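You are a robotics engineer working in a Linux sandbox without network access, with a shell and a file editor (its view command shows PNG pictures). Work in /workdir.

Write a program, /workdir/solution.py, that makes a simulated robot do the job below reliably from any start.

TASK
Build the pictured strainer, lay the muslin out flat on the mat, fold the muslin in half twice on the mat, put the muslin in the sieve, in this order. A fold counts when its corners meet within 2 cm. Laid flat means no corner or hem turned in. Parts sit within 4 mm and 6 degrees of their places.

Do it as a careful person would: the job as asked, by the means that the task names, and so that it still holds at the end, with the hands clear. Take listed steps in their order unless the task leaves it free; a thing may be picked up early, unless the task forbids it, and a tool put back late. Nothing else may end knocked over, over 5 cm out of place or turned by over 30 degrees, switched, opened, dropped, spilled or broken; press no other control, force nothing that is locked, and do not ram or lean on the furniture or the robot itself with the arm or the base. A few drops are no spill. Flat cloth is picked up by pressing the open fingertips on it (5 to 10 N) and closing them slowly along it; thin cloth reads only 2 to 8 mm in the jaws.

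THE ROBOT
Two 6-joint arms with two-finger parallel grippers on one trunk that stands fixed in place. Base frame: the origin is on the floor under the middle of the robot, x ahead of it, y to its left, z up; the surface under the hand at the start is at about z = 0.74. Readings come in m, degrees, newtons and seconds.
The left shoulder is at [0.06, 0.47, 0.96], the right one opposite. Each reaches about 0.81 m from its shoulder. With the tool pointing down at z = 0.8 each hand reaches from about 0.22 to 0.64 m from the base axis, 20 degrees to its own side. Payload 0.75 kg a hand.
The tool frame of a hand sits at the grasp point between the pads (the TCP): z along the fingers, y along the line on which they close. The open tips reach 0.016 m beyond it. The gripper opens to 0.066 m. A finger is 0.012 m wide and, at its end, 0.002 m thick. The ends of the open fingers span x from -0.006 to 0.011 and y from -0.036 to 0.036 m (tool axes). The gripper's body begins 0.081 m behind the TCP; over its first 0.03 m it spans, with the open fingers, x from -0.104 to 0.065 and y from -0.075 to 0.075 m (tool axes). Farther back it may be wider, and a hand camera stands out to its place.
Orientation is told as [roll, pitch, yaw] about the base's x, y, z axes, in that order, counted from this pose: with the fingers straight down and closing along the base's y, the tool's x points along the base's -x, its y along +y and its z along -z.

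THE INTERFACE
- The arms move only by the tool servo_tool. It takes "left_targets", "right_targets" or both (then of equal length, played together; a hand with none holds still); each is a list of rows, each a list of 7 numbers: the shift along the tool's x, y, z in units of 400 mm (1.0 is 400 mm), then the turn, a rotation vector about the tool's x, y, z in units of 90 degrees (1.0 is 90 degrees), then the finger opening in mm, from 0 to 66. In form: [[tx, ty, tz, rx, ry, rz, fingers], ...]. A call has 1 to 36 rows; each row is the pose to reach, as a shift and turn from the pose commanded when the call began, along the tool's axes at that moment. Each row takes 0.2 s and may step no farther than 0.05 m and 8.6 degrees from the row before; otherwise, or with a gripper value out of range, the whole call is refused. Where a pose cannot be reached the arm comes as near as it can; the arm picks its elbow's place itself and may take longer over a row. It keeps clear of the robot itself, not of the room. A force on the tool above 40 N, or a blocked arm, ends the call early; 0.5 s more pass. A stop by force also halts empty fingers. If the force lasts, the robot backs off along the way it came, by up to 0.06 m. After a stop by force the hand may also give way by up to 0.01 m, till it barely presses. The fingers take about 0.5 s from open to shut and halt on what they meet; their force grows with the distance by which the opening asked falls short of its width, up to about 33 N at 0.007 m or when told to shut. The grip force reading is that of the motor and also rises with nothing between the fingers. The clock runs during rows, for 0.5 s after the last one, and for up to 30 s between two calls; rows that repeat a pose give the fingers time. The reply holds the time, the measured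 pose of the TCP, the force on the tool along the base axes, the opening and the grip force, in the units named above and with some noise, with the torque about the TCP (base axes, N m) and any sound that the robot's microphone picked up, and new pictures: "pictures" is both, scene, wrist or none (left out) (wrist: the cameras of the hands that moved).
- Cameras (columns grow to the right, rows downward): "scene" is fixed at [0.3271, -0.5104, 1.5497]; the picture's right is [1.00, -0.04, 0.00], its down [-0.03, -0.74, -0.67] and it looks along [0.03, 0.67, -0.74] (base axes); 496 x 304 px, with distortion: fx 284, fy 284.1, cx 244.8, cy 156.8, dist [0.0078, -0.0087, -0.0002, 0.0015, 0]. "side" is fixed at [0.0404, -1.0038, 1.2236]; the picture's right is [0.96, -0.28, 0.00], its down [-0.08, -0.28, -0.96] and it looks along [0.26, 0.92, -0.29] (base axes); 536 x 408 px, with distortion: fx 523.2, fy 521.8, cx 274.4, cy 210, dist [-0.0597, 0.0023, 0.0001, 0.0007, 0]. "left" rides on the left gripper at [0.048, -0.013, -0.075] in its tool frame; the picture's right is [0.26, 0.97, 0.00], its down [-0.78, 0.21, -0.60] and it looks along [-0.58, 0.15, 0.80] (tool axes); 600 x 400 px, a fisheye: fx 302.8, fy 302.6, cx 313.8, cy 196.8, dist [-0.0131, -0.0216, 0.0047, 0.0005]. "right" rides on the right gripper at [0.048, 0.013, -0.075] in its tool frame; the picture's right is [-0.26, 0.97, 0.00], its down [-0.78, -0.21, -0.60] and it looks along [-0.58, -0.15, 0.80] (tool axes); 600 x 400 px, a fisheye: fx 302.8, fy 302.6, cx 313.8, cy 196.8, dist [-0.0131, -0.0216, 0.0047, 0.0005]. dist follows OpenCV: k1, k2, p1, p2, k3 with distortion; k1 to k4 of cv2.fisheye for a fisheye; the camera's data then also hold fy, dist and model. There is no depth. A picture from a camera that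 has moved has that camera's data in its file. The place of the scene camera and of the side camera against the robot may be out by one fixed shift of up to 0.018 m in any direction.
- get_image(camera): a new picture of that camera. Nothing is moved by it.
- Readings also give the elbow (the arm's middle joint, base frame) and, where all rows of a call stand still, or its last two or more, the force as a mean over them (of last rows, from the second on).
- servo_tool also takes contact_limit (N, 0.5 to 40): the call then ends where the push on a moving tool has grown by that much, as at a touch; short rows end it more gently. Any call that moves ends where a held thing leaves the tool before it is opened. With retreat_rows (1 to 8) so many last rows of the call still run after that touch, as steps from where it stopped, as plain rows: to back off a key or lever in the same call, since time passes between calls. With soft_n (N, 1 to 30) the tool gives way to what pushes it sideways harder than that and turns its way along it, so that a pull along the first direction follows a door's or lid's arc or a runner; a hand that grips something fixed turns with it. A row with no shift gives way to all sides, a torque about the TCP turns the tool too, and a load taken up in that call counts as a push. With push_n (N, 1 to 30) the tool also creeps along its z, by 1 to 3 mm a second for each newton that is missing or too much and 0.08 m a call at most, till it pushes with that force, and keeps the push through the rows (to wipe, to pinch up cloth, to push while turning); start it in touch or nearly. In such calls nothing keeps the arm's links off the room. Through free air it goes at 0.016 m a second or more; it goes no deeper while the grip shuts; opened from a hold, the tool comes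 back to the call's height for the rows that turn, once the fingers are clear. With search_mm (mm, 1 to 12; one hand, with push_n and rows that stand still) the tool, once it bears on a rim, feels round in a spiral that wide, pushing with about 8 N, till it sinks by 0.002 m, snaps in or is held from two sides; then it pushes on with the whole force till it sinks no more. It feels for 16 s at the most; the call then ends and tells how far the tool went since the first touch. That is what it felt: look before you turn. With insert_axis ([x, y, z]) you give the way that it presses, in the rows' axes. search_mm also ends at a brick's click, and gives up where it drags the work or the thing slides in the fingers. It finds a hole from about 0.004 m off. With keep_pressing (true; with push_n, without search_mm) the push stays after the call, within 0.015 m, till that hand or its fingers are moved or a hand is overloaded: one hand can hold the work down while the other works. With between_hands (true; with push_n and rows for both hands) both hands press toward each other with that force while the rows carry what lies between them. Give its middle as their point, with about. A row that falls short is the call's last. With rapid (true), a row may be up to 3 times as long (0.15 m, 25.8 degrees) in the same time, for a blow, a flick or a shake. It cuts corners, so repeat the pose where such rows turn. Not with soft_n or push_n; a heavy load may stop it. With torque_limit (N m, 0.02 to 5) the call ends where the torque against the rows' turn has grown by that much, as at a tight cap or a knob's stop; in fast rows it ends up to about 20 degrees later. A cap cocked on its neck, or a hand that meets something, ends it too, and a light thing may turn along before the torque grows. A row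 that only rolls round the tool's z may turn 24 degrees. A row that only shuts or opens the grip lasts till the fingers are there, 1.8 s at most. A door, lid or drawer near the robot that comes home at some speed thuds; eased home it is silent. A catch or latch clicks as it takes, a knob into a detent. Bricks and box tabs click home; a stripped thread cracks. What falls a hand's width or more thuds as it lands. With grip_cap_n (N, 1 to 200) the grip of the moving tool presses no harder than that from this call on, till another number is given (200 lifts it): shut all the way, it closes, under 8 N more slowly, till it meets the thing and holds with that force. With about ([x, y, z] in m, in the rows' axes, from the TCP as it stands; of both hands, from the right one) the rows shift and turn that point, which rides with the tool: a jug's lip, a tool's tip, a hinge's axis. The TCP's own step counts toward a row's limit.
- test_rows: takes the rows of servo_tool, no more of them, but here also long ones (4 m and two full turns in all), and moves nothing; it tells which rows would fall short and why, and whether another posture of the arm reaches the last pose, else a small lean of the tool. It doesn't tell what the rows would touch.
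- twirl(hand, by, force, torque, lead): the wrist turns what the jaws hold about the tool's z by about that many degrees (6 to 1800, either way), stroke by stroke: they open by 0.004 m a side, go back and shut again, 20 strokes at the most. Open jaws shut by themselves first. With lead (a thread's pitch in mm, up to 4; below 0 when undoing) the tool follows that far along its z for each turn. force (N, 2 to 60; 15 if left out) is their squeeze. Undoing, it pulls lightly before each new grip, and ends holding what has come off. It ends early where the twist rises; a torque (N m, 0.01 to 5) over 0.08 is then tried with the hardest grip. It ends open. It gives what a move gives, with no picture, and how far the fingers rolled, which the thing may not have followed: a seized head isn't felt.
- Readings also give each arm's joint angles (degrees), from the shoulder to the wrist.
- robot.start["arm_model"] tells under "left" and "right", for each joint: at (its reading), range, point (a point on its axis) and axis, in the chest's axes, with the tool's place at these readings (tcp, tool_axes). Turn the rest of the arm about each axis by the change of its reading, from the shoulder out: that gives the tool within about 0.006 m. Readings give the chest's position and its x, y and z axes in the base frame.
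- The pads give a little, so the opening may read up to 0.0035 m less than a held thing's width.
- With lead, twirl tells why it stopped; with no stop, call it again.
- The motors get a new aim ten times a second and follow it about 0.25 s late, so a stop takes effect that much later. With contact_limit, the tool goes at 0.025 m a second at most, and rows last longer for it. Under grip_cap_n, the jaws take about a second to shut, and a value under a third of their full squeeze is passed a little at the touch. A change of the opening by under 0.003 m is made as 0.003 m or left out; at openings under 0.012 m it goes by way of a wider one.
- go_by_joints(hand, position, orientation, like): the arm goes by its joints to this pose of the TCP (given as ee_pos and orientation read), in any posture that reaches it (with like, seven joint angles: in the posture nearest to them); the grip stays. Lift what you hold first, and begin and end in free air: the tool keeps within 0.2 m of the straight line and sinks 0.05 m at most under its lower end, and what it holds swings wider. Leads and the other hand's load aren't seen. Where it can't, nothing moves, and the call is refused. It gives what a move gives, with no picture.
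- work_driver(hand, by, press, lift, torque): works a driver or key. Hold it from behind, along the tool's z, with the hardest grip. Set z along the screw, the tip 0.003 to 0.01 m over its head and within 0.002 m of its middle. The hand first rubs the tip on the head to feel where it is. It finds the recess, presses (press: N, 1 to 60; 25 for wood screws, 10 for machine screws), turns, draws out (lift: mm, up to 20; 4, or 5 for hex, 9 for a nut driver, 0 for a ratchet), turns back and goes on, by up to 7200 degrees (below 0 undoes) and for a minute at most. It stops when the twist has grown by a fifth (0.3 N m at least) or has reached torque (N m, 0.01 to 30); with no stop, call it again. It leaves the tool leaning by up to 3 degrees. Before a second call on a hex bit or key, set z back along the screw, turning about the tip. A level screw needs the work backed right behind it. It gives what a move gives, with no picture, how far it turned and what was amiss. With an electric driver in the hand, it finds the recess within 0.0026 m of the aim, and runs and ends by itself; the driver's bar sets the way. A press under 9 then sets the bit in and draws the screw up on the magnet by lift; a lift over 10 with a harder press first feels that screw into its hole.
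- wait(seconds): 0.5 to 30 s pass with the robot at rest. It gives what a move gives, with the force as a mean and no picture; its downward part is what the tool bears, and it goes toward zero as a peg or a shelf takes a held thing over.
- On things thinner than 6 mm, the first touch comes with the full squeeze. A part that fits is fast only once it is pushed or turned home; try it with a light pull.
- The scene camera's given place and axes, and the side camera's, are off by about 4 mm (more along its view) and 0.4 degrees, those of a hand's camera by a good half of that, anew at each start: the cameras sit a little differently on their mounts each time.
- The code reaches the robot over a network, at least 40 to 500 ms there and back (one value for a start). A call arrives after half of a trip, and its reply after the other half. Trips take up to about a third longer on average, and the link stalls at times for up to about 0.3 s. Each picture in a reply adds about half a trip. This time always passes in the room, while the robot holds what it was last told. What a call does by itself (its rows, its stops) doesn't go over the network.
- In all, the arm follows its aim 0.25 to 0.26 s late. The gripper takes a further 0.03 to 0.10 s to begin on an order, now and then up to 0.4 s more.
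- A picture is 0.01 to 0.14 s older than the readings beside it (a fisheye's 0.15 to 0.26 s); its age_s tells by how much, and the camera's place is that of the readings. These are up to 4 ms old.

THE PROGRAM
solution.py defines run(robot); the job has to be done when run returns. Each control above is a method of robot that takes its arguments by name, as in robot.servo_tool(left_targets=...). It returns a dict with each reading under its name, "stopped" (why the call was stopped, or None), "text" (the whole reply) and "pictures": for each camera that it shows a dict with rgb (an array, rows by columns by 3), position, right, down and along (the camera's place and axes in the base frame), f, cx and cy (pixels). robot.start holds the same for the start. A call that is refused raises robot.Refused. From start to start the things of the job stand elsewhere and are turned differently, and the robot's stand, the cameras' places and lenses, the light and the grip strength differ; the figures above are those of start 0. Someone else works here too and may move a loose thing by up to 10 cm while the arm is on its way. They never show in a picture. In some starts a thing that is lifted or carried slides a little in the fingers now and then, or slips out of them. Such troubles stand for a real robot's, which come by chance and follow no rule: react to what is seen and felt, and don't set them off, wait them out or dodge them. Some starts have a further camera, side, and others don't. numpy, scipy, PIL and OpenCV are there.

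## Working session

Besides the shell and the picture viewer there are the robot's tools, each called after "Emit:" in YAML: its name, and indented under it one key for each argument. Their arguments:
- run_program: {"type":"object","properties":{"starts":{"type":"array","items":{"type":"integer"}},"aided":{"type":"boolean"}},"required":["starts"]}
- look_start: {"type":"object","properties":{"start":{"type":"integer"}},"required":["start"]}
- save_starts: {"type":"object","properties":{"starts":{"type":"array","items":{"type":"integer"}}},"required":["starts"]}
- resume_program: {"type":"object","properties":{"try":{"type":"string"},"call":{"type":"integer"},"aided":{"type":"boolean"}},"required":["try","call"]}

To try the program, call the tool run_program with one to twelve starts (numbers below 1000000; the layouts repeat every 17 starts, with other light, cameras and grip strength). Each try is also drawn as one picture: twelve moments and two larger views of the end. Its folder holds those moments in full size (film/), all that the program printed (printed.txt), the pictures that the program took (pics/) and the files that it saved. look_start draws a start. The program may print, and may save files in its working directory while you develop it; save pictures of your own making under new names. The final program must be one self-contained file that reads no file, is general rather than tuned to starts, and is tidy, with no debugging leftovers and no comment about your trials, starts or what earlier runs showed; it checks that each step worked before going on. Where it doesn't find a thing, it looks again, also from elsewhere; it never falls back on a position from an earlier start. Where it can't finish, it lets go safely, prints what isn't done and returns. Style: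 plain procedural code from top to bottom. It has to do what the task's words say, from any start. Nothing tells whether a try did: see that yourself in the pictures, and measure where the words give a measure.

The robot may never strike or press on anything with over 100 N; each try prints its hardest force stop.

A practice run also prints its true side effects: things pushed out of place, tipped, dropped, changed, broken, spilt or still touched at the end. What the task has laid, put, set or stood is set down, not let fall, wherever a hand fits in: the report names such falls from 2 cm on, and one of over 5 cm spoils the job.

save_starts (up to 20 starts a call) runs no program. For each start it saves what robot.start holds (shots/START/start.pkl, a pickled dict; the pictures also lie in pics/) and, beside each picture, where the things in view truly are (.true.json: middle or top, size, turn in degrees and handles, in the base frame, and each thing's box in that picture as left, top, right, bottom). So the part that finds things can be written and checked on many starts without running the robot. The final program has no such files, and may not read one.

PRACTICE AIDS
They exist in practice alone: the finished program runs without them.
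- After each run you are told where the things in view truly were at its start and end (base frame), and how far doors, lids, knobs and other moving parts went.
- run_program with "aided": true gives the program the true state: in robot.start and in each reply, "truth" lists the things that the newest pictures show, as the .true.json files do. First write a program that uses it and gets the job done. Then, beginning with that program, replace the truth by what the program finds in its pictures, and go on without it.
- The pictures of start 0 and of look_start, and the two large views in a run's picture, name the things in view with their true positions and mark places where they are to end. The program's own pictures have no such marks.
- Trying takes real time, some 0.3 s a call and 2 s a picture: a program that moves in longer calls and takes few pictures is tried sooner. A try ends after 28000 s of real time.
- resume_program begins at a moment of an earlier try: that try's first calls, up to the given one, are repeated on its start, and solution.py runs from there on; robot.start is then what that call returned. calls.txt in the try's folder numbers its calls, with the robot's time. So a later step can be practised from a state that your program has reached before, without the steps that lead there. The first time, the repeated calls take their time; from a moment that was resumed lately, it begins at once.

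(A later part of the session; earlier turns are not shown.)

Emit:
run_program:
  starts: [99,100,101,102,103,104,105,106,107,108,109,110]
  aided: true

```text
start 99: the program ran to its end; ended at 1218 s after 396 calls; force stops 0; side effects: none; picture: runs/045_start99/film.png
truly, at the start (base frame, m): strainer base middle [0.327, 0.362, 0.748], turned -87.0 degrees; drip dish middle [0.574, 0.537, 0.76], turned -90.0 degrees; catch can middle [0.492, 0.571, 0.774], turned -90.0 degrees; strainer post middle [0.507, 0.686, 0.81], turned -90.0 degrees; strainer post middle [0.507, 0.641, 0.81], turned -90.0 degrees; strainer post middle [0.567, 0.687, 0.81], turned -90.0 degrees; strainer post middle [0.567, 0.642, 0.81], turned -90.0 degrees; tin hopper middle [0.341, 0.628, 0.784], turned -91.0 degrees; sieve middle [0.58, 0.375, 0.757], turned -86.0 degrees; muslin middle [0.555, -0.253, 0.754], its own corners [[0.544, -0.183, 0.741], [0.49, -0.228, 0.741], [0.584, -0.291, 0.767], [0.629, -0.221, 0.741]], 22% lying open; mat top [0.408, 0.027, 0.744], turned -69.0 degrees; sieve top [0.58, 0.375, 0.744], turned -86.0 degrees; mat middle [0.408, 0.027, 0.742], turned -69.0 degrees; hopper board middle [0.341, 0.628, 0.772], turned -91.0 degrees; leg board middle [0.537, 0.601, 0.75], turned -90.0 degrees
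truly, at the end (base frame, m): strainer base middle [0.328, 0.362, 0.748], turned -87.0 degrees; drip dish middle [0.329, 0.362, 0.756], turned -90.0 degrees; catch can middle [0.328, 0.362, 0.774], turned -89.0 degrees; strainer post middle [0.263, 0.465, 0.806], turned -105.0 degrees; strainer post middle [0.273, 0.253, 0.806], turned -99.0 degrees; strainer post middle [0.383, 0.47, 0.806], turned -102.0 degrees; strainer post middle [0.393, 0.259, 0.806], turned -70.0 degrees; tin hopper middle [0.329, 0.362, 0.836], turned -87.0 degrees; sieve middle [0.329, 0.362, 0.876], turned -87.0 degrees; muslin middle [0.317, 0.342, 0.87], its own corners [[0.27, 0.405, 0.864], [0.264, 0.401, 0.864], [0.273, 0.387, 0.864], [0.267, 0.391, 0.867]], 24% lying open; mat top [0.402, 0.018, 0.744], turned -69.0 degrees; sieve top [0.329, 0.362, 0.863], turned -87.0 degrees; hopper board middle [0.341, 0.628, 0.772], turned -91.0 degrees; mat middle [0.402, 0.018, 0.742], turned -69.0 degrees
truly, parts that move: gift box right lid wing turns from 90 (shut) to 0 (open) degrees: 0 at the start, 0 to 0 on the way, 0 at the end; gift box right back ear turns from 90 (shut) to 0 (open) degrees: 0 at the start, 0 to 0 on the way, 0 at the end; gift box lid turns from 90 (shut) to 0 (open) degrees: 0 at the start, 0 to 0 on the way, 0 at the end
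wall 3480 cpu 63 [396 1217.5] All done.

start 100: the program ran to its end; ended at 1136 s after 382 calls; force stops 0; side effects: folding mat was pushed out of place; picture: runs/045_start100/film.png
truly, at the start (base frame, m): strainer base middle [0.298, 0.375, 0.748], turned -90.0 degrees; drip dish middle [0.572, 0.547, 0.76], turned -94.0 degrees; catch can middle [0.492, 0.588, 0.774], turned -94.0 degrees; strainer post middle [0.515, 0.701, 0.81], turned -94.0 degrees; strainer post middle [0.512, 0.656, 0.81], turned -94.0 degrees; strainer post middle [0.575, 0.698, 0.81], turned -94.0 degrees; strainer post middle [0.572, 0.653, 0.81], turned -94.0 degrees; tin hopper middle [0.327, 0.644, 0.784], turned -88.0 degrees; sieve middle [0.576, 0.348, 0.757], turned -93.0 degrees; muslin middle [0.555, -0.253, 0.754], its own corners [[0.544, -0.183, 0.741], [0.49, -0.228, 0.741], [0.584, -0.291, 0.767], [0.629, -0.221, 0.741]], 22% lying open; mat top [0.409, 0.026, 0.744], turned -83.0 degrees; sieve top [0.576, 0.348, 0.744], turned -93.0 degrees; mat middle [0.409, 0.026, 0.742], turned -83.0 degrees; hopper board middle [0.327, 0.644, 0.772], turned -88.0 degrees; yellow t-shirt middle [0.542, 0.881, 0.773], its own corners (two of the hem, then the upper outer ends) [[0.557, 0.925, 0.741], [0.562, 0.87, 0.741], [0.561, 0.782, 0.741], [0.491, 0.926, 0.741]], the middle of its top edge [0.54, 0.851, 0.797], 19% lying open
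truly, at the end (base frame, m): strainer base middle [0.298, 0.375, 0.748], turned -90.0 degrees; drip dish middle [0.298, 0.375, 0.756], turned -95.0 degrees; catch can middle [0.3, 0.375, 0.774], turned -92.0 degrees; strainer post middle [0.239, 0.482, 0.806], turned -104.0 degrees; strainer post middle [0.238, 0.269, 0.806], turned -106.0 degrees; strainer post middle [0.358, 0.48, 0.806], turned -105.0 degrees; strainer post middle [0.358, 0.269, 0.806], turned -104.0 degrees; tin hopper middle [0.299, 0.374, 0.836], turned -90.0 degrees; sieve middle [0.3, 0.376, 0.876], turned -90.0 degrees; muslin middle [0.508, 0.106, 0.75], its own corners [[0.486, 0.177, 0.754], [0.498, 0.172, 0.753], [0.514, 0.186, 0.745], [0.499, 0.179, 0.747]], 27% lying open; mat top [0.473, 0.044, 0.744], turned -77.0 degrees; sieve top [0.3, 0.376, 0.863], turned -90.0 degrees; hopper board middle [0.327, 0.644, 0.772], turned -88.0 degrees; mat middle [0.473, 0.044, 0.742], turned -77.0 degrees
wall 3244 cpu 74 [382 1135.8] Not done: lay the muslin out flat; fold it in half; fold it in half again; put it in the sieve

start 101: the program ran to its end; ended at 447 s after 130 calls; force stops 0; side effects: none; picture: runs/045_start101/film.png
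truly, at the start (base frame, m): strainer base middle [0.327, 0.392, 0.748], turned -84.0 degrees; drip dish middle [0.583, 0.535, 0.76], turned -94.0 degrees; catch can middle [0.504, 0.576, 0.774], turned -94.0 degrees; strainer post middle [0.528, 0.69, 0.81], turned -94.0 degrees; strainer post middle [0.525, 0.645, 0.81], turned -94.0 degrees; strainer post middle [0.588, 0.685, 0.81], turned -94.0 degrees; strainer post middle [0.585, 0.64, 0.81], turned -94.0 degrees; tin hopper middle [0.331, 0.672, 0.784], turned -85.0 degrees; sieve middle [0.546, 0.359, 0.757], turned -88.0 degrees; muslin middle [0.555, -0.253, 0.754], its own corners [[0.544, -0.183, 0.741], [0.49, -0.228, 0.741], [0.584, -0.291, 0.767], [0.629, -0.221, 0.741]], 22% lying open; mat top [0.433, 0.051, 0.744], turned -97.0 degrees; sieve top [0.546, 0.359, 0.744], turned -88.0 degrees; mat middle [0.433, 0.051, 0.742], turned -97.0 degrees; hopper board middle [0.331, 0.672, 0.772], turned -85.0 degrees; yellow t-shirt middle [0.542, 0.881, 0.773], its own corners (two of the hem, then the upper outer ends) [[0.557, 0.925, 0.741], [0.562, 0.87, 0.741], [0.561, 0.782, 0.741], [0.491, 0.926, 0.741]], the middle of its top edge [0.54, 0.851, 0.797], 19% lying open
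truly, at the end (base frame, m): strainer base middle [0.327, 0.392, 0.748], turned -84.0 degrees; drip dish middle [0.328, 0.392, 0.756], turned -97.0 degrees; catch can middle [0.328, 0.393, 0.774], turned -90.0 degrees; strainer post middle [0.255, 0.491, 0.806], turned -97.0 degrees; strainer post middle [0.279, 0.28, 0.806], turned -96.0 degrees; strainer post middle [0.376, 0.504, 0.806], turned -99.0 degrees; strainer post middle [0.398, 0.293, 0.806], turned -99.0 degrees; tin hopper middle [0.327, 0.391, 0.842], turned -83.0 degrees; sieve middle [0.546, 0.359, 0.757], turned -88.0 degrees; muslin middle [0.555, -0.253, 0.754], its own corners [[0.544, -0.183, 0.741], [0.49, -0.228, 0.741], [0.584, -0.291, 0.767], [0.629, -0.221, 0.741]], 22% lying open; mat top [0.433, 0.051, 0.744], turned -97.0 degrees; sieve top [0.546, 0.359, 0.744], turned -88.0 degrees; mat middle [0.433, 0.051, 0.742], turned -97.0 degrees; hopper board middle [0.331, 0.672, 0.772], turned -85.0 degrees
wall 913 cpu 124 [130 446.6] Not done: build the strainer; lay the muslin out flat; fold it in half; fold it in half again; put it in the sieve

start 102: the program ran to its end; ended at 878 s after 282 calls; force stops 0; side effects: none; picture: runs/045_start102/film.png
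truly, at the start (base frame, m): strainer base middle [0.334, 0.348, 0.748], turned -89.0 degrees; drip dish middle [0.591, 0.543, 0.76], turned -85.0 degrees; catch can middle [0.506, 0.57, 0.774], turned -85.0 degrees; strainer post middle [0.512, 0.686, 0.81], turned -85.0 degrees; strainer post middle [0.516, 0.642, 0.81], turned -85.0 degrees; strainer post middle [0.572, 0.692, 0.81], turned -85.0 degrees; strainer post middle [0.576, 0.647, 0.81], turned -85.0 degrees; tin hopper middle [0.332, 0.662, 0.784], turned -89.0 degrees; sieve middle [0.544, 0.367, 0.757], turned -97.0 degrees; muslin middle [0.555, -0.253, 0.754], its own corners [[0.544, -0.183, 0.741], [0.49, -0.228, 0.741], [0.584, -0.291, 0.767], [0.629, -0.221, 0.741]], 22% lying open; mat top [0.409, 0.009, 0.744], turned -74.0 degrees; sieve top [0.544, 0.367, 0.744], turned -97.0 degrees; mat middle [0.409, 0.009, 0.742], turned -74.0 degrees; hopper board middle [0.332, 0.662, 0.772], turned -89.0 degrees; yellow t-shirt middle [0.542, 0.881, 0.773], its own corners (two of the hem, then the upper outer ends) [[0.557, 0.925, 0.741], [0.562, 0.87, 0.741], [0.561, 0.782, 0.741], [0.491, 0.926, 0.741]], the middle of its top edge [0.54, 0.851, 0.797], 19% lying open
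truly, at the end (base frame, m): strainer base middle [0.334, 0.348, 0.748], turned -89.0 degrees; drip dish middle [0.333, 0.348, 0.756], turned -83.0 degrees; catch can middle [0.334, 0.348, 0.774], turned -81.0 degrees; strainer post middle [0.276, 0.241, 0.806], turned -75.0 degrees; strainer post middle [0.272, 0.453, 0.806], turned -93.0 degrees; strainer post middle [0.396, 0.244, 0.806], turned -76.0 degrees; strainer post middle [0.392, 0.456, 0.806], turned -87.0 degrees; tin hopper middle [0.334, 0.347, 0.836], turned -89.0 degrees; sieve middle [0.335, 0.348, 0.876], turned -89.0 degrees; muslin middle [0.324, 0.341, 0.87], its own corners [[0.27, 0.39, 0.865], [0.271, 0.392, 0.866], [0.276, 0.399, 0.866], [0.27, 0.398, 0.871]], 24% lying open; mat top [0.408, 0.007, 0.744], turned -74.0 degrees; sieve top [0.335, 0.348, 0.863], turned -89.0 degrees; hopper board middle [0.332, 0.662, 0.772], turned -89.0 degrees
wall 2181 cpu 53 [282 877.3] All done.

start 103: the program ran to its end; ended at 946 s after 322 calls; force stops 0; side effects: none; picture: runs/045_start103/film.png
truly, at the start (base frame, m): strainer base middle [0.338, 0.353, 0.748], turned -87.0 degrees; drip dish middle [0.583, 0.548, 0.76], turned -91.0 degrees; catch can middle [0.502, 0.585, 0.774], turned -91.0 degrees; strainer post middle [0.521, 0.7, 0.81], turned -91.0 degrees; strainer post middle [0.52, 0.655, 0.81], turned -91.0 degrees; strainer post middle [0.581, 0.699, 0.81], turned -91.0 degrees; strainer post middle [0.58, 0.654, 0.81], turned -91.0 degrees; tin hopper middle [0.335, 0.661, 0.784], turned -85.0 degrees; sieve middle [0.57, 0.355, 0.757], turned -97.0 degrees; muslin middle [0.555, -0.253, 0.754], its own corners [[0.544, -0.183, 0.741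], [0.49, -0.228, 0.741], [0.584, -0.291, 0.767], [0.629, -0.221, 0.741]], 22% lying open; mat top [0.404, 0.049, 0.744], turned -87.0 degrees; sieve top [0.57, 0.355, 0.744], turned -97.0 degrees; mat middle [0.404, 0.049, 0.742], turned -87.0 degrees; hopper board middle [0.335, 0.661, 0.772], turned -85.0 degrees; yellow t-shirt middle [0.542, 0.881, 0.773], its own corners (two of the hem, then the upper outer ends) [[0.557, 0.925, 0.741], [0.562, 0.87, 0.741], [0.561, 0.782, 0.741], [0.491, 0.926, 0.741]], the middle of its top edge [0.54, 0.851, 0.797], 19% lying open
truly, at the end (base frame, m): strainer base middle [0.339, 0.352, 0.748], turned -87.0 degrees; drip dish middle [0.339, 0.353, 0.756], turned -89.0 degrees; catch can middle [0.339, 0.353, 0.774], turned -90.0 degrees; strainer post middle [0.273, 0.455, 0.806], turned -95.0 degrees; strainer post middle [0.284, 0.243, 0.806], turned -92.0 degrees; strainer post middle [0.393, 0.461, 0.806], turned -91.0 degrees; strainer post middle [0.404, 0.25, 0.806], turned -90.0 degrees; tin hopper middle [0.339, 0.351, 0.836], turned -87.0 degrees; sieve middle [0.34, 0.352, 0.876], turned -87.0 degrees; muslin middle [0.333, 0.343, 0.873], its own corners [[0.282, 0.394, 0.864], [0.297, 0.386, 0.864], [0.279, 0.382, 0.87], [0.276, 0.395, 0.868]], 22% lying open; mat top [0.402, 0.046, 0.744], turned -88.0 degrees; sieve top [0.34, 0.352, 0.863], turned -87.0 degrees; mat middle [0.402, 0.046, 0.742], turned -88.0 degrees; hopper board middle [0.335, 0.661, 0.772], turned -85.0 degrees
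truly, parts that move: gift box right back ear turns from 90 (shut) to 0 (open) degrees: 0 at the start, 0 to 0 on the way, 0 at the end; gift box lid turns from 90 (shut) to 0 (open) degrees: 0 at the start, 0 to 0 on the way, 0 at the end
wall 2473 cpu 57 [322 946.2] All done.

start 104: the program ran to its end; ended at 1125 s after 374 calls; force stops 0; side effects: none; picture: runs/045_start104/film.png
truly, at the start (base frame, m): strainer base middle [0.298, 0.404, 0.748], turned -93.0 degrees; drip dish middle [0.596, 0.55, 0.76], turned -85.0 degrees; catch can middle [0.511, 0.578, 0.774], turned -85.0 degrees; strainer post middle [0.517, 0.694, 0.81], turned -85.0 degrees; strainer post middle [0.521, 0.649, 0.81], turned -85.0 degrees; strainer post middle [0.577, 0.699, 0.81], turned -85.0 degrees; strainer post middle [0.581, 0.654, 0.81], turned -85.0 degrees; tin hopper middle [0.342, 0.697, 0.784], turned -93.0 degrees; sieve middle [0.535, 0.376, 0.757], turned -98.0 degrees; muslin middle [0.555, -0.253, 0.754], its own corners [[0.544, -0.183, 0.741], [0.49, -0.228, 0.741], [0.584, -0.291, 0.767], [0.629, -0.221, 0.741]], 22% lying open; mat top [0.41, 0.046, 0.744], turned -109.0 degrees; sieve top [0.535, 0.376, 0.744], turned -98.0 degrees; mat middle [0.41, 0.046, 0.742], turned -109.0 degrees; hopper board middle [0.342, 0.697, 0.772], turned -93.0 degrees; leg board middle [0.554, 0.612, 0.75], turned -85.0 degrees
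truly, at the end (base frame, m): strainer base middle [0.298, 0.404, 0.748], turned -93.0 degrees; drip dish middle [0.298, 0.402, 0.756], turned -83.0 degrees; catch can middle [0.299, 0.403, 0.774], turned -87.0 degrees; strainer post middle [0.233, 0.301, 0.806], turned -85.0 degrees; strainer post middle [0.244, 0.513, 0.806], turned -85.0 degrees; strainer post middle [0.352, 0.295, 0.806], turned -88.0 degrees; strainer post middle [0.364, 0.506, 0.806], turned -85.0 degrees; tin hopper middle [0.299, 0.404, 0.836], turned -93.0 degrees; sieve middle [0.299, 0.403, 0.876], turned -93.0 degrees; muslin middle [0.28, 0.399, 0.873], its own corners [[0.27, 0.467, 0.864], [0.258, 0.452, 0.865], [0.259, 0.468, 0.866], [0.253, 0.467, 0.879]], 21% lying open; mat top [0.408, 0.045, 0.744], turned -109.0 degrees; sieve top [0.299, 0.403, 0.863], turned -93.0 degrees; mat middle [0.408, 0.045, 0.742], turned -109.0 degrees
wall 3071 cpu 68 [374 1124.8] All done.

start 105: the program ran to its end; ended at 1049 s after 345 calls; force stops 0; side effects: none; picture: runs/045_start105/film.png
truly, at the start (base frame, m): strainer base middle [0.322, 0.379, 0.748], turned -101.0 degrees; drip dish middle [0.576, 0.545, 0.76], turned -90.0 degrees; catch can middle [0.494, 0.58, 0.774], turned -90.0 degrees; strainer post middle [0.51, 0.695, 0.81], turned -90.0 degrees; strainer post middle [0.51, 0.65, 0.81], turned -90.0 degrees; strainer post middle [0.57, 0.695, 0.81], turned -90.0 degrees; strainer post middle [0.57, 0.65, 0.81], turned -90.0 degrees; tin hopper middle [0.322, 0.697, 0.784], turned -91.0 degrees; sieve middle [0.553, 0.385, 0.757], turned -94.0 degrees; muslin middle [0.555, -0.253, 0.754], its own corners [[0.544, -0.183, 0.741], [0.49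, -0.228, 0.741], [0.584, -0.291, 0.767], [0.629, -0.221, 0.741]], 22% lying open; mat top [0.428, 0.028, 0.744], turned -97.0 degrees; sieve top [0.553, 0.385, 0.744], turned -94.0 degrees; mat middle [0.428, 0.028, 0.742], turned -97.0 degrees; leg board middle [0.54, 0.61, 0.75], turned -90.0 degrees; hopper board middle [0.322, 0.697, 0.772], turned -91.0 degrees
truly, at the end (base frame, m): strainer base middle [0.322, 0.379, 0.748], turned -101.0 degrees; drip dish middle [0.322, 0.379, 0.756], turned -88.0 degrees; catch can middle [0.324, 0.379, 0.774], turned -87.0 degrees; strainer post middle [0.244, 0.286, 0.806], turned -87.0 degrees; strainer post middle [0.283, 0.494, 0.806], turned -86.0 degrees; strainer post middle [0.362, 0.263, 0.806], turned -86.0 degrees; strainer post middle [0.401, 0.472, 0.806], turned -86.0 degrees; tin hopper middle [0.323, 0.379, 0.836], turned -101.0 degrees; sieve middle [0.323, 0.379, 0.876], turned -101.0 degrees; muslin middle [0.438, 0.022, 0.746], its own corners [[0.304, -0.084, 0.747], [0.537, -0.101, 0.753], [0.57, 0.129, 0.749], [0.337, 0.147, 0.747]], 96% lying open; mat top [0.429, 0.029, 0.744], turned -97.0 degrees; sieve top [0.323, 0.379, 0.863], turned -101.0 degrees; mat middle [0.429, 0.029, 0.742], turned -97.0 degrees
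wall 2929 cpu 58 [345 1048.4] Not done: lay the muslin out flat; fold it in half; fold it in half again; put it in the sieve

start 106: the program ran to its end; ended at 1038 s after 364 calls; force stops 0; side effects: none; picture: runs/045_start106/film.png
truly, at the start (base frame, m): strainer base middle [0.309, 0.37, 0.748], turned -89.0 degrees; drip dish middle [0.579, 0.554, 0.76], turned -90.0 degrees; catch can middle [0.497, 0.589, 0.774], turned -90.0 degrees; strainer post middle [0.513, 0.704, 0.81], turned -90.0 degrees; strainer post middle [0.513, 0.659, 0.81], turned -90.0 degrees; strainer post middle [0.573, 0.704, 0.81], turned -90.0 degrees; strainer post middle [0.573, 0.659, 0.81], turned -90.0 degrees; tin hopper middle [0.344, 0.689, 0.784], turned -92.0 degrees; sieve middle [0.535, 0.37, 0.757], turned -85.0 degrees; muslin middle [0.555, -0.253, 0.754], its own corners [[0.544, -0.183, 0.741], [0.49, -0.228, 0.741], [0.584, -0.291, 0.767], [0.629, -0.221, 0.741]], 22% lying open; mat top [0.417, 0.051, 0.744], turned -101.0 degrees; sieve top [0.535, 0.37, 0.744], turned -85.0 degrees; hopper board middle [0.344, 0.689, 0.772], turned -92.0 degrees; mat middle [0.417, 0.051, 0.742], turned -101.0 degrees; yellow t-shirt middle [0.542, 0.881, 0.773], its own corners (two of the hem, then the upper outer ends) [[0.557, 0.925, 0.741], [0.562, 0.87, 0.741], [0.561, 0.782, 0.741], [0.491, 0.926, 0.741]], the middle of its top edge [0.54, 0.851, 0.797], 19% lying open
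truly, at the end (base frame, m): strainer base middle [0.309, 0.37, 0.748], turned -89.0 degrees; drip dish middle [0.309, 0.37, 0.756], turned -87.0 degrees; catch can middle [0.309, 0.37, 0.774], turned -91.0 degrees; strainer post middle [0.248, 0.476, 0.806], turned -90.0 degrees; strainer post middle [0.251, 0.264, 0.806], turned -90.0 degrees; strainer post middle [0.368, 0.477, 0.806], turned -89.0 degrees; strainer post middle [0.37, 0.265, 0.806], turned -92.0 degrees; tin hopper middle [0.309, 0.371, 0.836], turned -89.0 degrees; sieve middle [0.311, 0.371, 0.876], turned -89.0 degrees; muslin middle [0.427, 0.029, 0.746], its own corners [[0.32, 0.16, 0.752], [0.547, 0.122, 0.745], [0.531, -0.106, 0.745], [0.296, -0.072, 0.745]], 98% lying open; mat top [0.414, 0.054, 0.744], turned -101.0 degrees; sieve top [0.311, 0.371, 0.863], turned -89.0 degrees; mat middle [0.414, 0.054, 0.742], turned -101.0 degrees
wall 2732 cpu 70 [364 1038.0] Not done: lay the muslin out flat; fold it in half; fold it in half again; put it in the sieve

start 107: the program ran to its end; ended at 1035 s after 356 calls; force stops 0; side effects: none; picture: runs/045_start107/film.png
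truly, at the start (base frame, m): strainer base middle [0.332, 0.385, 0.748], turned -89.0 degrees; drip dish middle [0.584, 0.542, 0.76], turned -94.0 degrees; catch can middle [0.504, 0.583, 0.774], turned -94.0 degrees; strainer post middle [0.528, 0.697, 0.81], turned -94.0 degrees; strainer post middle [0.525, 0.652, 0.81], turned -94.0 degrees; strainer post middle [0.588, 0.692, 0.81], turned -94.0 degrees; strainer post middle [0.585, 0.647, 0.81], turned -94.0 degrees; tin hopper middle [0.314, 0.655, 0.784], turned -90.0 degrees; sieve middle [0.532, 0.363, 0.757], turned -87.0 degrees; muslin middle [0.555, -0.253, 0.754], its own corners [[0.544, -0.183, 0.741], [0.49, -0.228, 0.741], [0.584, -0.291, 0.767], [0.629, -0.221, 0.741]], 22% lying open; mat top [0.396, 0.011, 0.744], turned -77.0 degrees; sieve top [0.532, 0.363, 0.744], turned -87.0 degrees; mat middle [0.396, 0.011, 0.742], turned -77.0 degrees; hopper board middle [0.314, 0.655, 0.772], turned -90.0 degrees; yellow t-shirt middle [0.542, 0.881, 0.773], its own corners (two of the hem, then the upper outer ends) [[0.557, 0.925, 0.741], [0.562, 0.87, 0.741], [0.561, 0.782, 0.741], [0.491, 0.926, 0.741]], the middle of its top edge [0.54, 0.851, 0.797], 19% lying open
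truly, at the end (base frame, m): strainer base middle [0.332, 0.385, 0.748], turned -89.0 degrees; drip dish middle [0.333, 0.385, 0.756], turned -97.0 degrees; catch can middle [0.333, 0.385, 0.774], turned -92.0 degrees; strainer post middle [0.27, 0.49, 0.806], turned -93.0 degrees; strainer post middle [0.274, 0.278, 0.806], turned -94.0 degrees; strainer post middle [0.39, 0.491, 0.806], turned -94.0 degrees; strainer post middle [0.393, 0.28, 0.806], turned -94.0 degrees; tin hopper middle [0.333, 0.384, 0.836], turned -89.0 degrees; sieve middle [0.334, 0.384, 0.876], turned -89.0 degrees; muslin middle [0.33, 0.372, 0.871], its own corners [[0.274, 0.421, 0.866], [0.286, 0.429, 0.87], [0.279, 0.419, 0.866], [0.275, 0.416, 0.867]], 24% lying open; mat top [0.394, 0.007, 0.744], turned -76.0 degrees; sieve top [0.334, 0.384, 0.863], turned -89.0 degrees; hopper board middle [0.314, 0.655, 0.772], turned -90.0 degrees
wall 2980 cpu 75 [356 1034.9] All done.

start 108: the program ran to its end; ended at 1048 s after 365 calls; force stops 0; side effects: none; picture: runs/045_start108/film.png
truly, at the start (base frame, m): strainer base middle [0.317, 0.357, 0.748], turned -92.0 degrees; drip dish middle [0.571, 0.547, 0.76], turned -94.0 degrees; catch can middle [0.492, 0.589, 0.774], turned -94.0 degrees; strainer post middle [0.517, 0.702, 0.81], turned -94.0 degrees; strainer post middle [0.513, 0.657, 0.81], turned -94.0 degrees; strainer post middle [0.577, 0.697, 0.81], turned -94.0 degrees; strainer post middle [0.573, 0.653, 0.81], turned -94.0 degrees; tin hopper middle [0.335, 0.638, 0.784], turned -90.0 degrees; sieve middle [0.534, 0.366, 0.757], turned -75.0 degrees; muslin middle [0.555, -0.253, 0.754], its own corners [[0.544, -0.183,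 0.741], [0.49, -0.228, 0.741], [0.584, -0.291, 0.767], [0.629, -0.221, 0.741]], 22% lying open; mat top [0.397, 0.057, 0.744], turned -89.0 degrees; sieve top [0.534, 0.366, 0.744], turned -75.0 degrees; mat middle [0.397, 0.057, 0.742], turned -89.0 degrees; hopper board middle [0.335, 0.638, 0.772], turned -90.0 degrees
truly, at the end (base frame, m): strainer base middle [0.317, 0.357, 0.748], turned -92.0 degrees; drip dish middle [0.318, 0.356, 0.756], turned -96.0 degrees; catch can middle [0.318, 0.357, 0.774], turned -92.0 degrees; strainer post middle [0.261, 0.464, 0.806], turned -95.0 degrees; strainer post middle [0.254, 0.253, 0.806], turned -95.0 degrees; strainer post middle [0.381, 0.461, 0.806], turned -96.0 degrees; strainer post middle [0.374, 0.249, 0.806], turned -93.0 degrees; tin hopper middle [0.318, 0.357, 0.836], turned -92.0 degrees; sieve middle [0.319, 0.357, 0.876], turned -92.0 degrees; muslin middle [0.446, 0.099, 0.749], its own corners [[0.433, 0.177, 0.745], [0.443, 0.185, 0.752], [0.44, 0.18, 0.75], [0.437, 0.158, 0.756]], 27% lying open; mat top [0.397, 0.058, 0.744], turned -89.0 degrees; sieve top [0.319, 0.357, 0.863], turned -92.0 degrees; mat middle [0.397, 0.058, 0.742], turned -89.0 degrees; hopper board middle [0.335, 0.638, 0.772], turned -90.0 degrees
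wall 2853 cpu 74 [365 1047.7] Not done: lay the muslin out flat; fold it in half; fold it in half again; put it in the sieve

start 109: the program ran to its end; ended at 849 s after 286 calls; force stops 0; side effects: none; picture: runs/045_start109/film.png
truly, at the start (base frame, m): strainer base middle [0.304, 0.397, 0.748], turned -94.0 degrees; drip dish middle [0.576, 0.545, 0.76], turned -90.0 degrees; catch can middle [0.494, 0.58, 0.774], turned -90.0 degrees; strainer post middle [0.51, 0.695, 0.81], turned -90.0 degrees; strainer post middle [0.51, 0.65, 0.81], turned -90.0 degrees; strainer post middle [0.57, 0.695, 0.81], turned -90.0 degrees; strainer post middle [0.57, 0.65, 0.81], turned -90.0 degrees; tin hopper middle [0.308, 0.692, 0.784], turned -86.0 degrees; sieve middle [0.514, 0.369, 0.757], turned -96.0 degrees; muslin middle [0.555, -0.253, 0.754], its own corners [[0.544, -0.183, 0.741], [0.49, -0.228, 0.741], [0.584, -0.291, 0.767], [0.629, -0.221, 0.741]], 22% lying open; mat top [0.42, 0.081, 0.744], turned -88.0 degrees; sieve top [0.514, 0.369, 0.744], turned -96.0 degrees; mat middle [0.42, 0.081, 0.742], turned -88.0 degrees; hopper board middle [0.308, 0.692, 0.772], turned -86.0 degrees; yellow t-shirt middle [0.542, 0.881, 0.773], its own corners (two of the hem, then the upper outer ends) [[0.557, 0.925, 0.741], [0.562, 0.87, 0.741], [0.561, 0.782, 0.741], [0.491, 0.926, 0.741]], the middle of its top edge [0.54, 0.851, 0.797], 19% lying open
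truly, at the end (base frame, m): strainer base middle [0.304, 0.397, 0.748], turned -94.0 degrees; drip dish middle [0.305, 0.398, 0.756], turned -90.0 degrees; catch can middle [0.306, 0.398, 0.774], turned -88.0 degrees; strainer post middle [0.251, 0.506, 0.806], turned -90.0 degrees; strainer post middle [0.238, 0.295, 0.806], turned -90.0 degrees; strainer post middle [0.371, 0.499, 0.806], turned -88.0 degrees; strainer post middle [0.358, 0.288, 0.806], turned -93.0 degrees; tin hopper middle [0.304, 0.397, 0.836], turned -93.0 degrees; sieve middle [0.305, 0.397, 0.876], turned -93.0 degrees; muslin middle [0.303, 0.396, 0.868], its own corners [[0.257, 0.461, 0.864], [0.255, 0.461, 0.87], [0.258, 0.46, 0.869], [0.266, 0.449, 0.863]], 25% lying open; mat top [0.42, 0.081, 0.744], turned -88.0 degrees; sieve top [0.305, 0.397, 0.863], turned -93.0 degrees; mat middle [0.42, 0.081, 0.742], turned -88.0 degrees
wall 2325 cpu 55 [286 848.8] All done.

start 110: the program ran to its end; ended at 1070 s after 350 calls; force stops 0; side effects: none; picture: runs/045_start110/film.png
truly, at the start (base frame, m): strainer base middle [0.311, 0.392, 0.748], turned -99.0 degrees; drip dish middle [0.596, 0.557, 0.76], turned -85.0 degrees; catch can middle [0.511, 0.585, 0.774], turned -85.0 degrees; strainer post middle [0.518, 0.701, 0.81], turned -85.0 degrees; strainer post middle [0.522, 0.656, 0.81], turned -85.0 degrees; strainer post middle [0.578, 0.706, 0.81], turned -85.0 degrees; strainer post middle [0.582, 0.661, 0.81], turned -85.0 degrees; tin hopper middle [0.318, 0.679, 0.784], turned -96.0 degrees; sieve middle [0.545, 0.365, 0.757], turned -104.0 degrees; muslin middle [0.555, -0.253, 0.754], its own corners [[0.544, -0.183, 0.741],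 [0.49, -0.228, 0.741], [0.584, -0.291, 0.767], [0.629, -0.221, 0.741]], 22% lying open; mat top [0.381, 0.051, 0.744], turned -83.0 degrees; sieve top [0.545, 0.365, 0.744], turned -104.0 degrees; mat middle [0.381, 0.051, 0.742], turned -83.0 degrees; hopper board middle [0.318, 0.679, 0.772], turned -96.0 degrees; yellow t-shirt middle [0.542, 0.881, 0.773], its own corners (two of the hem, then the upper outer ends) [[0.557, 0.925, 0.741], [0.562, 0.87, 0.741], [0.561, 0.782, 0.741], [0.491, 0.926, 0.741]], the middle of its top edge [0.54, 0.851, 0.797], 19% lying open
truly, at the end (base frame, m): strainer base middle [0.312, 0.392, 0.748], turned -99.0 degrees; drip dish middle [0.313, 0.391, 0.756], turned -81.0 degrees; catch can middle [0.314, 0.392, 0.774], turned -82.0 degrees; strainer post middle [0.236, 0.297, 0.806], turned -76.0 degrees; strainer post middle [0.269, 0.506, 0.806], turned -86.0 degrees; strainer post middle [0.354, 0.278, 0.806], turned -87.0 degrees; strainer post middle [0.388, 0.488, 0.806], turned -85.0 degrees; tin hopper middle [0.312, 0.391, 0.836], turned -99.0 degrees; sieve middle [0.313, 0.392, 0.876], turned -99.0 degrees; muslin middle [0.313, 0.026, 0.749], its own corners [[0.251, 0.175, 0.746], [0.265, -0.038, 0.744], [0.459, -0.052, 0.76], [0.271, -0.002, 0.751]], 41% lying open; mat top [0.381, 0.051, 0.744], turned -82.0 degrees; sieve top [0.313, 0.392, 0.863], turned -99.0 degrees; mat middle [0.381, 0.051, 0.742], turned -82.0 degrees
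wall 3174 cpu 63 [350 1069.6] Not done: lay the muslin out flat; fold it in half; fold it in half again; put it in the sieve
```

```bash
cd /workdir; for d in runs/045_*; do echo "== $d"; grep -E "Done after|Could not|Stopped|F2 (trued|end|stroked)|F1 trued" $d/log.txt | cut -c1-135; done
```

```text
== runs/045_start100
[134 361.7] Done after 362 s: build the strainer
[231 645.4] Done after 645 s: lay the muslin out flat
[270 775.8] Could not fold it in half; beginning again with the muslin
[317 929.0] Done after 929 s: lay the muslin out flat
[346 1027.4] F1 trued       -8   5  5 lz  7 d  9 |   -9  -8  2 lz  1 d 12 | lower [[0.496, 0.176], [0.339, -0.005]] 0.240
[350 1037.8] Done after 1038 s: fold it in half
[380 1126.7] Could not fold it in half again; beginning again with the muslin
[381 1131.8] Stopped: LATE
== runs/045_start101
[129 437.7] Stopped: cannot find the hopper again
== runs/045_start102
[144 406.8] Done after 407 s: build the strainer
[196 592.9] Done after 593 s: lay the muslin out flat
[219 681.4] F1 trued        0   0  7 lz  5 d  2 |    4 -10  9 lz  3 d 12 | lower [[0.42, 0.137], [0.27, -0.055]] 0.244
[224 694.7] Done after 695 s: fold it in half
[249 776.1] F2 trued     L2   3  -4  3 | U2   4  -2  3 | U1   4   0  4 | L1   5   0 11 | spread 9 planar 5
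[253 788.0] Done after 788 s: fold it in half again
[275 857.8] F2 stroked   L2 105 272121 | U2   3   1122 | U1  11   1122 | L1   8   5127 | spread 11 planar 11
[280 870.1] F2 end       L2 105 272121 | U2   2   0122 | U1  11   1122 | L1   6   5127 | spread 11 planar 11
[280 870.1] Done after 870 s: put it in the sieve
== runs/045_start103
[159 418.4] Done after 418 s: build the strainer
[234 670.3] Done after 670 s: lay the muslin out flat
[265 775.5] F1 trued        5  -3  1 lz  1 d  6 |   -1  -6  2 lz  1 d  6 | lower [[0.414, 0.144], [0.259, -0.045]] 0.244
[269 786.8] Done after 787 s: fold it in half
[289 849.8] F2 trued     L2   8  -4  1 | U2  -3   4  1 | U1  -1   7  2 | L1 -12   4 10 | spread 16 planar 13
[293 861.0] Done after 861 s: fold it in half again
[315 927.8] F2 stroked   L2 118 241120 | U2  -3  15120 | U1  -6  21123 | L1 -14  12130 | spread 22 planar 22
[320 939.5] F2 end       L2 118 239120 | U2  -3  17120 | U1  -6  22124 | L1 -14  12126 | spread 23 planar 23
[320 939.5] Done after 940 s: put it in the sieve
== runs/045_start104
[134 377.6] Done after 378 s: build the strainer
[267 785.6] Done after 786 s: lay the muslin out flat
[307 924.4] F1 trued        4 -12  7 lz  1 d 14 |   -2   1  2 lz  1 d  2 | lower [[0.441, 0.178], [0.261, 0.012]] 0.245
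[311 935.6] Done after 936 s: fold it in half
[341 1029.9] F2 trued     L2   9  -9  1 | U2 -13  -1  2 | U1   4   9  4 | L1  -6   9 16 | spread 20 planar 20
[345 1041.0] Done after 1041 s: fold it in half again
[367 1106.3] F2 stroked   L2  85 318120 | U2 -18  -2121 | U1  -7  10121 | L1 -12  13135 | spread 23 planar 18
[372 1117.8] F2 end       L2  85 318120 | U2 -19  -2121 | U1  -7   8122 | L1 -12  12135 | spread 23 planar 19
[372 1117.8] Done after 1118 s: put it in the sieve
== runs/045_start105
[119 333.5] Done after 334 s: build the strainer
[181 536.8] Done after 537 s: lay the muslin out flat
[219 657.5] F1 trued        2 -12  1 lz  1 d 12 |    3  -3  5 lz  0 d  6 | lower [[0.45, 0.149], [0.286, -0.035]] 0.246
[223 668.8] Done after 669 s: fold it in half
[267 792.6] Could not fold it in half again; beginning again with the muslin
[344 1043.9] Stopped: LATE
== runs/045_start106
[151 422.4] Done after 422 s: build the strainer
[363 1033.7] Stopped: LATE
== runs/045_start107
[126 348.8] Done after 349 s: build the strainer
[236 680.7] Done after 681 s: lay the muslin out flat
[265 784.6] F1 trued       -2 -15 12 lz  7 d 16 |    5 -14 15 lz  1 d 20 | lower [[0.411, 0.16], [0.264, -0.025]] 0.236
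[269 794.9] Done after 795 s: fold it in half
[299 883.5] F2 trued     L2   7   2  2 | U2  -3   1  4 | U1  -2   5  5 | L1  -8   1 16 | spread 16 planar 8
[303 893.9] Done after 894 s: fold it in half again
[324 952.9] F2 trued     L2  -9   2  1 | U2  -1   3  3 | U1  -0  11  3 | L1  14  -2 11 | spread 21 planar 19
[349 1017.9] F2 stroked   L2 113 273122 | U2  -6   0123 | U1  -3   4122 | L1  11   2126 | spread 17 planar 17
[354 1028.7] F2 end       L2 112 272122 | U2  -5   1123 | U1  -2   5122 | L1  12   1126 | spread 17 planar 17
[354 1028.7] Done after 1029 s: put it in the sieve
== runs/045_start108
[160 409.6] Done after 410 s: build the strainer
[288 813.8] Done after 814 s: lay the muslin out flat
[319 907.1] F1 trued       -8  -2 15 lz  1 d 16 |   16  -7  2 lz  1 d 18 | lower [[0.432, 0.177], [0.304, -0.025]] 0.239
[323 917.8] Done after 918 s: fold it in half
[363 1038.3] Could not fold it in half again; beginning again with the muslin
[364 1043.4] Stopped: LATE
== runs/045_start109
[130 349.1] Done after 349 s: build the strainer
[201 577.3] Done after 577 s: lay the muslin out flat
[224 666.2] F1 trued        2  -3  7 lz  1 d  7 |    4  -8  5 lz 10 d 10 | lower [[0.453, 0.201], [0.302, 0.011]] 0.243
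[228 677.2] Done after 677 s: fold it in half
[253 754.9] F2 trued     L2   8  -6  1 | U2   1  -3  3 | U1  -4  -2 10 | L1   2  -7  8 | spread 10 planar 7
[257 766.1] Done after 766 s: fold it in half again
[279 830.3] F2 stroked   L2  76 297119 | U2   4  12120 | U1   2  15126 | L1   4  11126 | spread 16 planar 15
[284 841.9] F2 end       L2  76 296119 | U2   3  15120 | U1   2  16126 | L1   3  13125 | spread 18 planar 16
[284 841.9] Done after 842 s: put it in the sieve
== runs/045_start110
[136 387.1] Done after 387 s: build the strainer
[349 1065.0] Stopped: LATE
== runs/045_start99
[146 409.5] Done after 410 s: build the strainer
[290 874.3] Done after 874 s: lay the muslin out flat
[333 1015.0] F1 trued       -1  -4 13 lz  1 d 13 |    1   5 14 lz 10 d  6 | lower [[0.426, 0.165], [0.275, -0.011]] 0.232
[337 1026.7] Done after 1027 s: fold it in half
[363 1111.7] F2 trued     L2  10  -4  1 | U2  -1   1  2 | U1   1   5  2 | L1   0   4  3 | spread 5 planar 5
[367 1123.7] Done after 1124 s: fold it in half again
[389 1198.5] F2 stroked   L2  73 259120 | U2  -0   8123 | U1  11  15120 | L1   4  16120 | spread 18 planar 18
[394 1210.3] F2 end       L2  73 259120 | U2  -1   7123 | U1  11  14120 | L1   4  16120 | spread 18 planar 18
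[394 1210.3] Done after 1210 s: put it in the sieve
```

```bash
cd /workdir && awk '/PART hopper/{f=1} f' runs/045_start101/log.txt | cut -c1-230 | head -70
```

```text
[105 284.7] PART hopper 0.0 [5. 0. 4.] [-0.1056 -0.002   0.0117]
[106 287.5] observe hopper left True 126 0.82 1.6 [0.327  0.6671 0.8087 1.6341 0.     0.    ]
[109 293.1] at grasp [1.4163 0.4946 1.6431] [-1.6 -0.2  1.4]
[110 294.2] gripped 0.0292 29.1
[112 301.3] stopped: stopped in row 15 (left hand): the held thing left the tool; the commanded pose is now the measured one
[116 310.1] locate hopper 22 0 [0.3168 0.3933 0.802  0.     0.     0.    ]
[117 317.9] locate hopper 24 0 [0.3168 0.3933 0.802  0.     0.     0.    ]
[118 326.7] locate hopper 24 0 [0.3168 0.3933 0.802  0.     0.     0.    ]
[119 337.1] locate hopper 24 0 [0.3168 0.3933 0.802  0.     0.     0.    ]
[120 346.5] locate hopper 23 0 [0.3168 0.3933 0.802  0.     0.     0.    ]
[121 355.6] locate hopper 21 0 [0.3168 0.3933 0.802  0.     0.     0.    ]
[122 365.6] locate hopper 21 0 [0.3168 0.3933 0.802  0.     0.     0.    ]
[123 373.5] locate hopper 22 0 [0.3168 0.3933 0.802  0.     0.     0.    ]
[124 384.4] locate hopper 23 0 [0.3168 0.3933 0.802  0.     0.     0.    ]
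[125 397.4] locate hopper 23 0 [0.3168 0.3933 0.802  0.     0.     0.    ]
[126 407.2] locate hopper 21 0 [0.3168 0.3933 0.802  0.     0.     0.    ]
[127 415.5] locate hopper 21 0 [0.3168 0.3933 0.802  0.     0.     0.    ]
[128 425.9] locate hopper 22 0 [0.3168 0.3933 0.802  0.     0.     0.    ]
[129 437.7] locate hopper 24 0 [0.3168 0.3933 0.802  0.     0.     0.    ]
[129 437.7] Stopped: cannot find the hopper again
[130 446.6] Not done: build the strainer; lay the muslin out flat; fold it in half; fold it in half again; put it in the sieve
```

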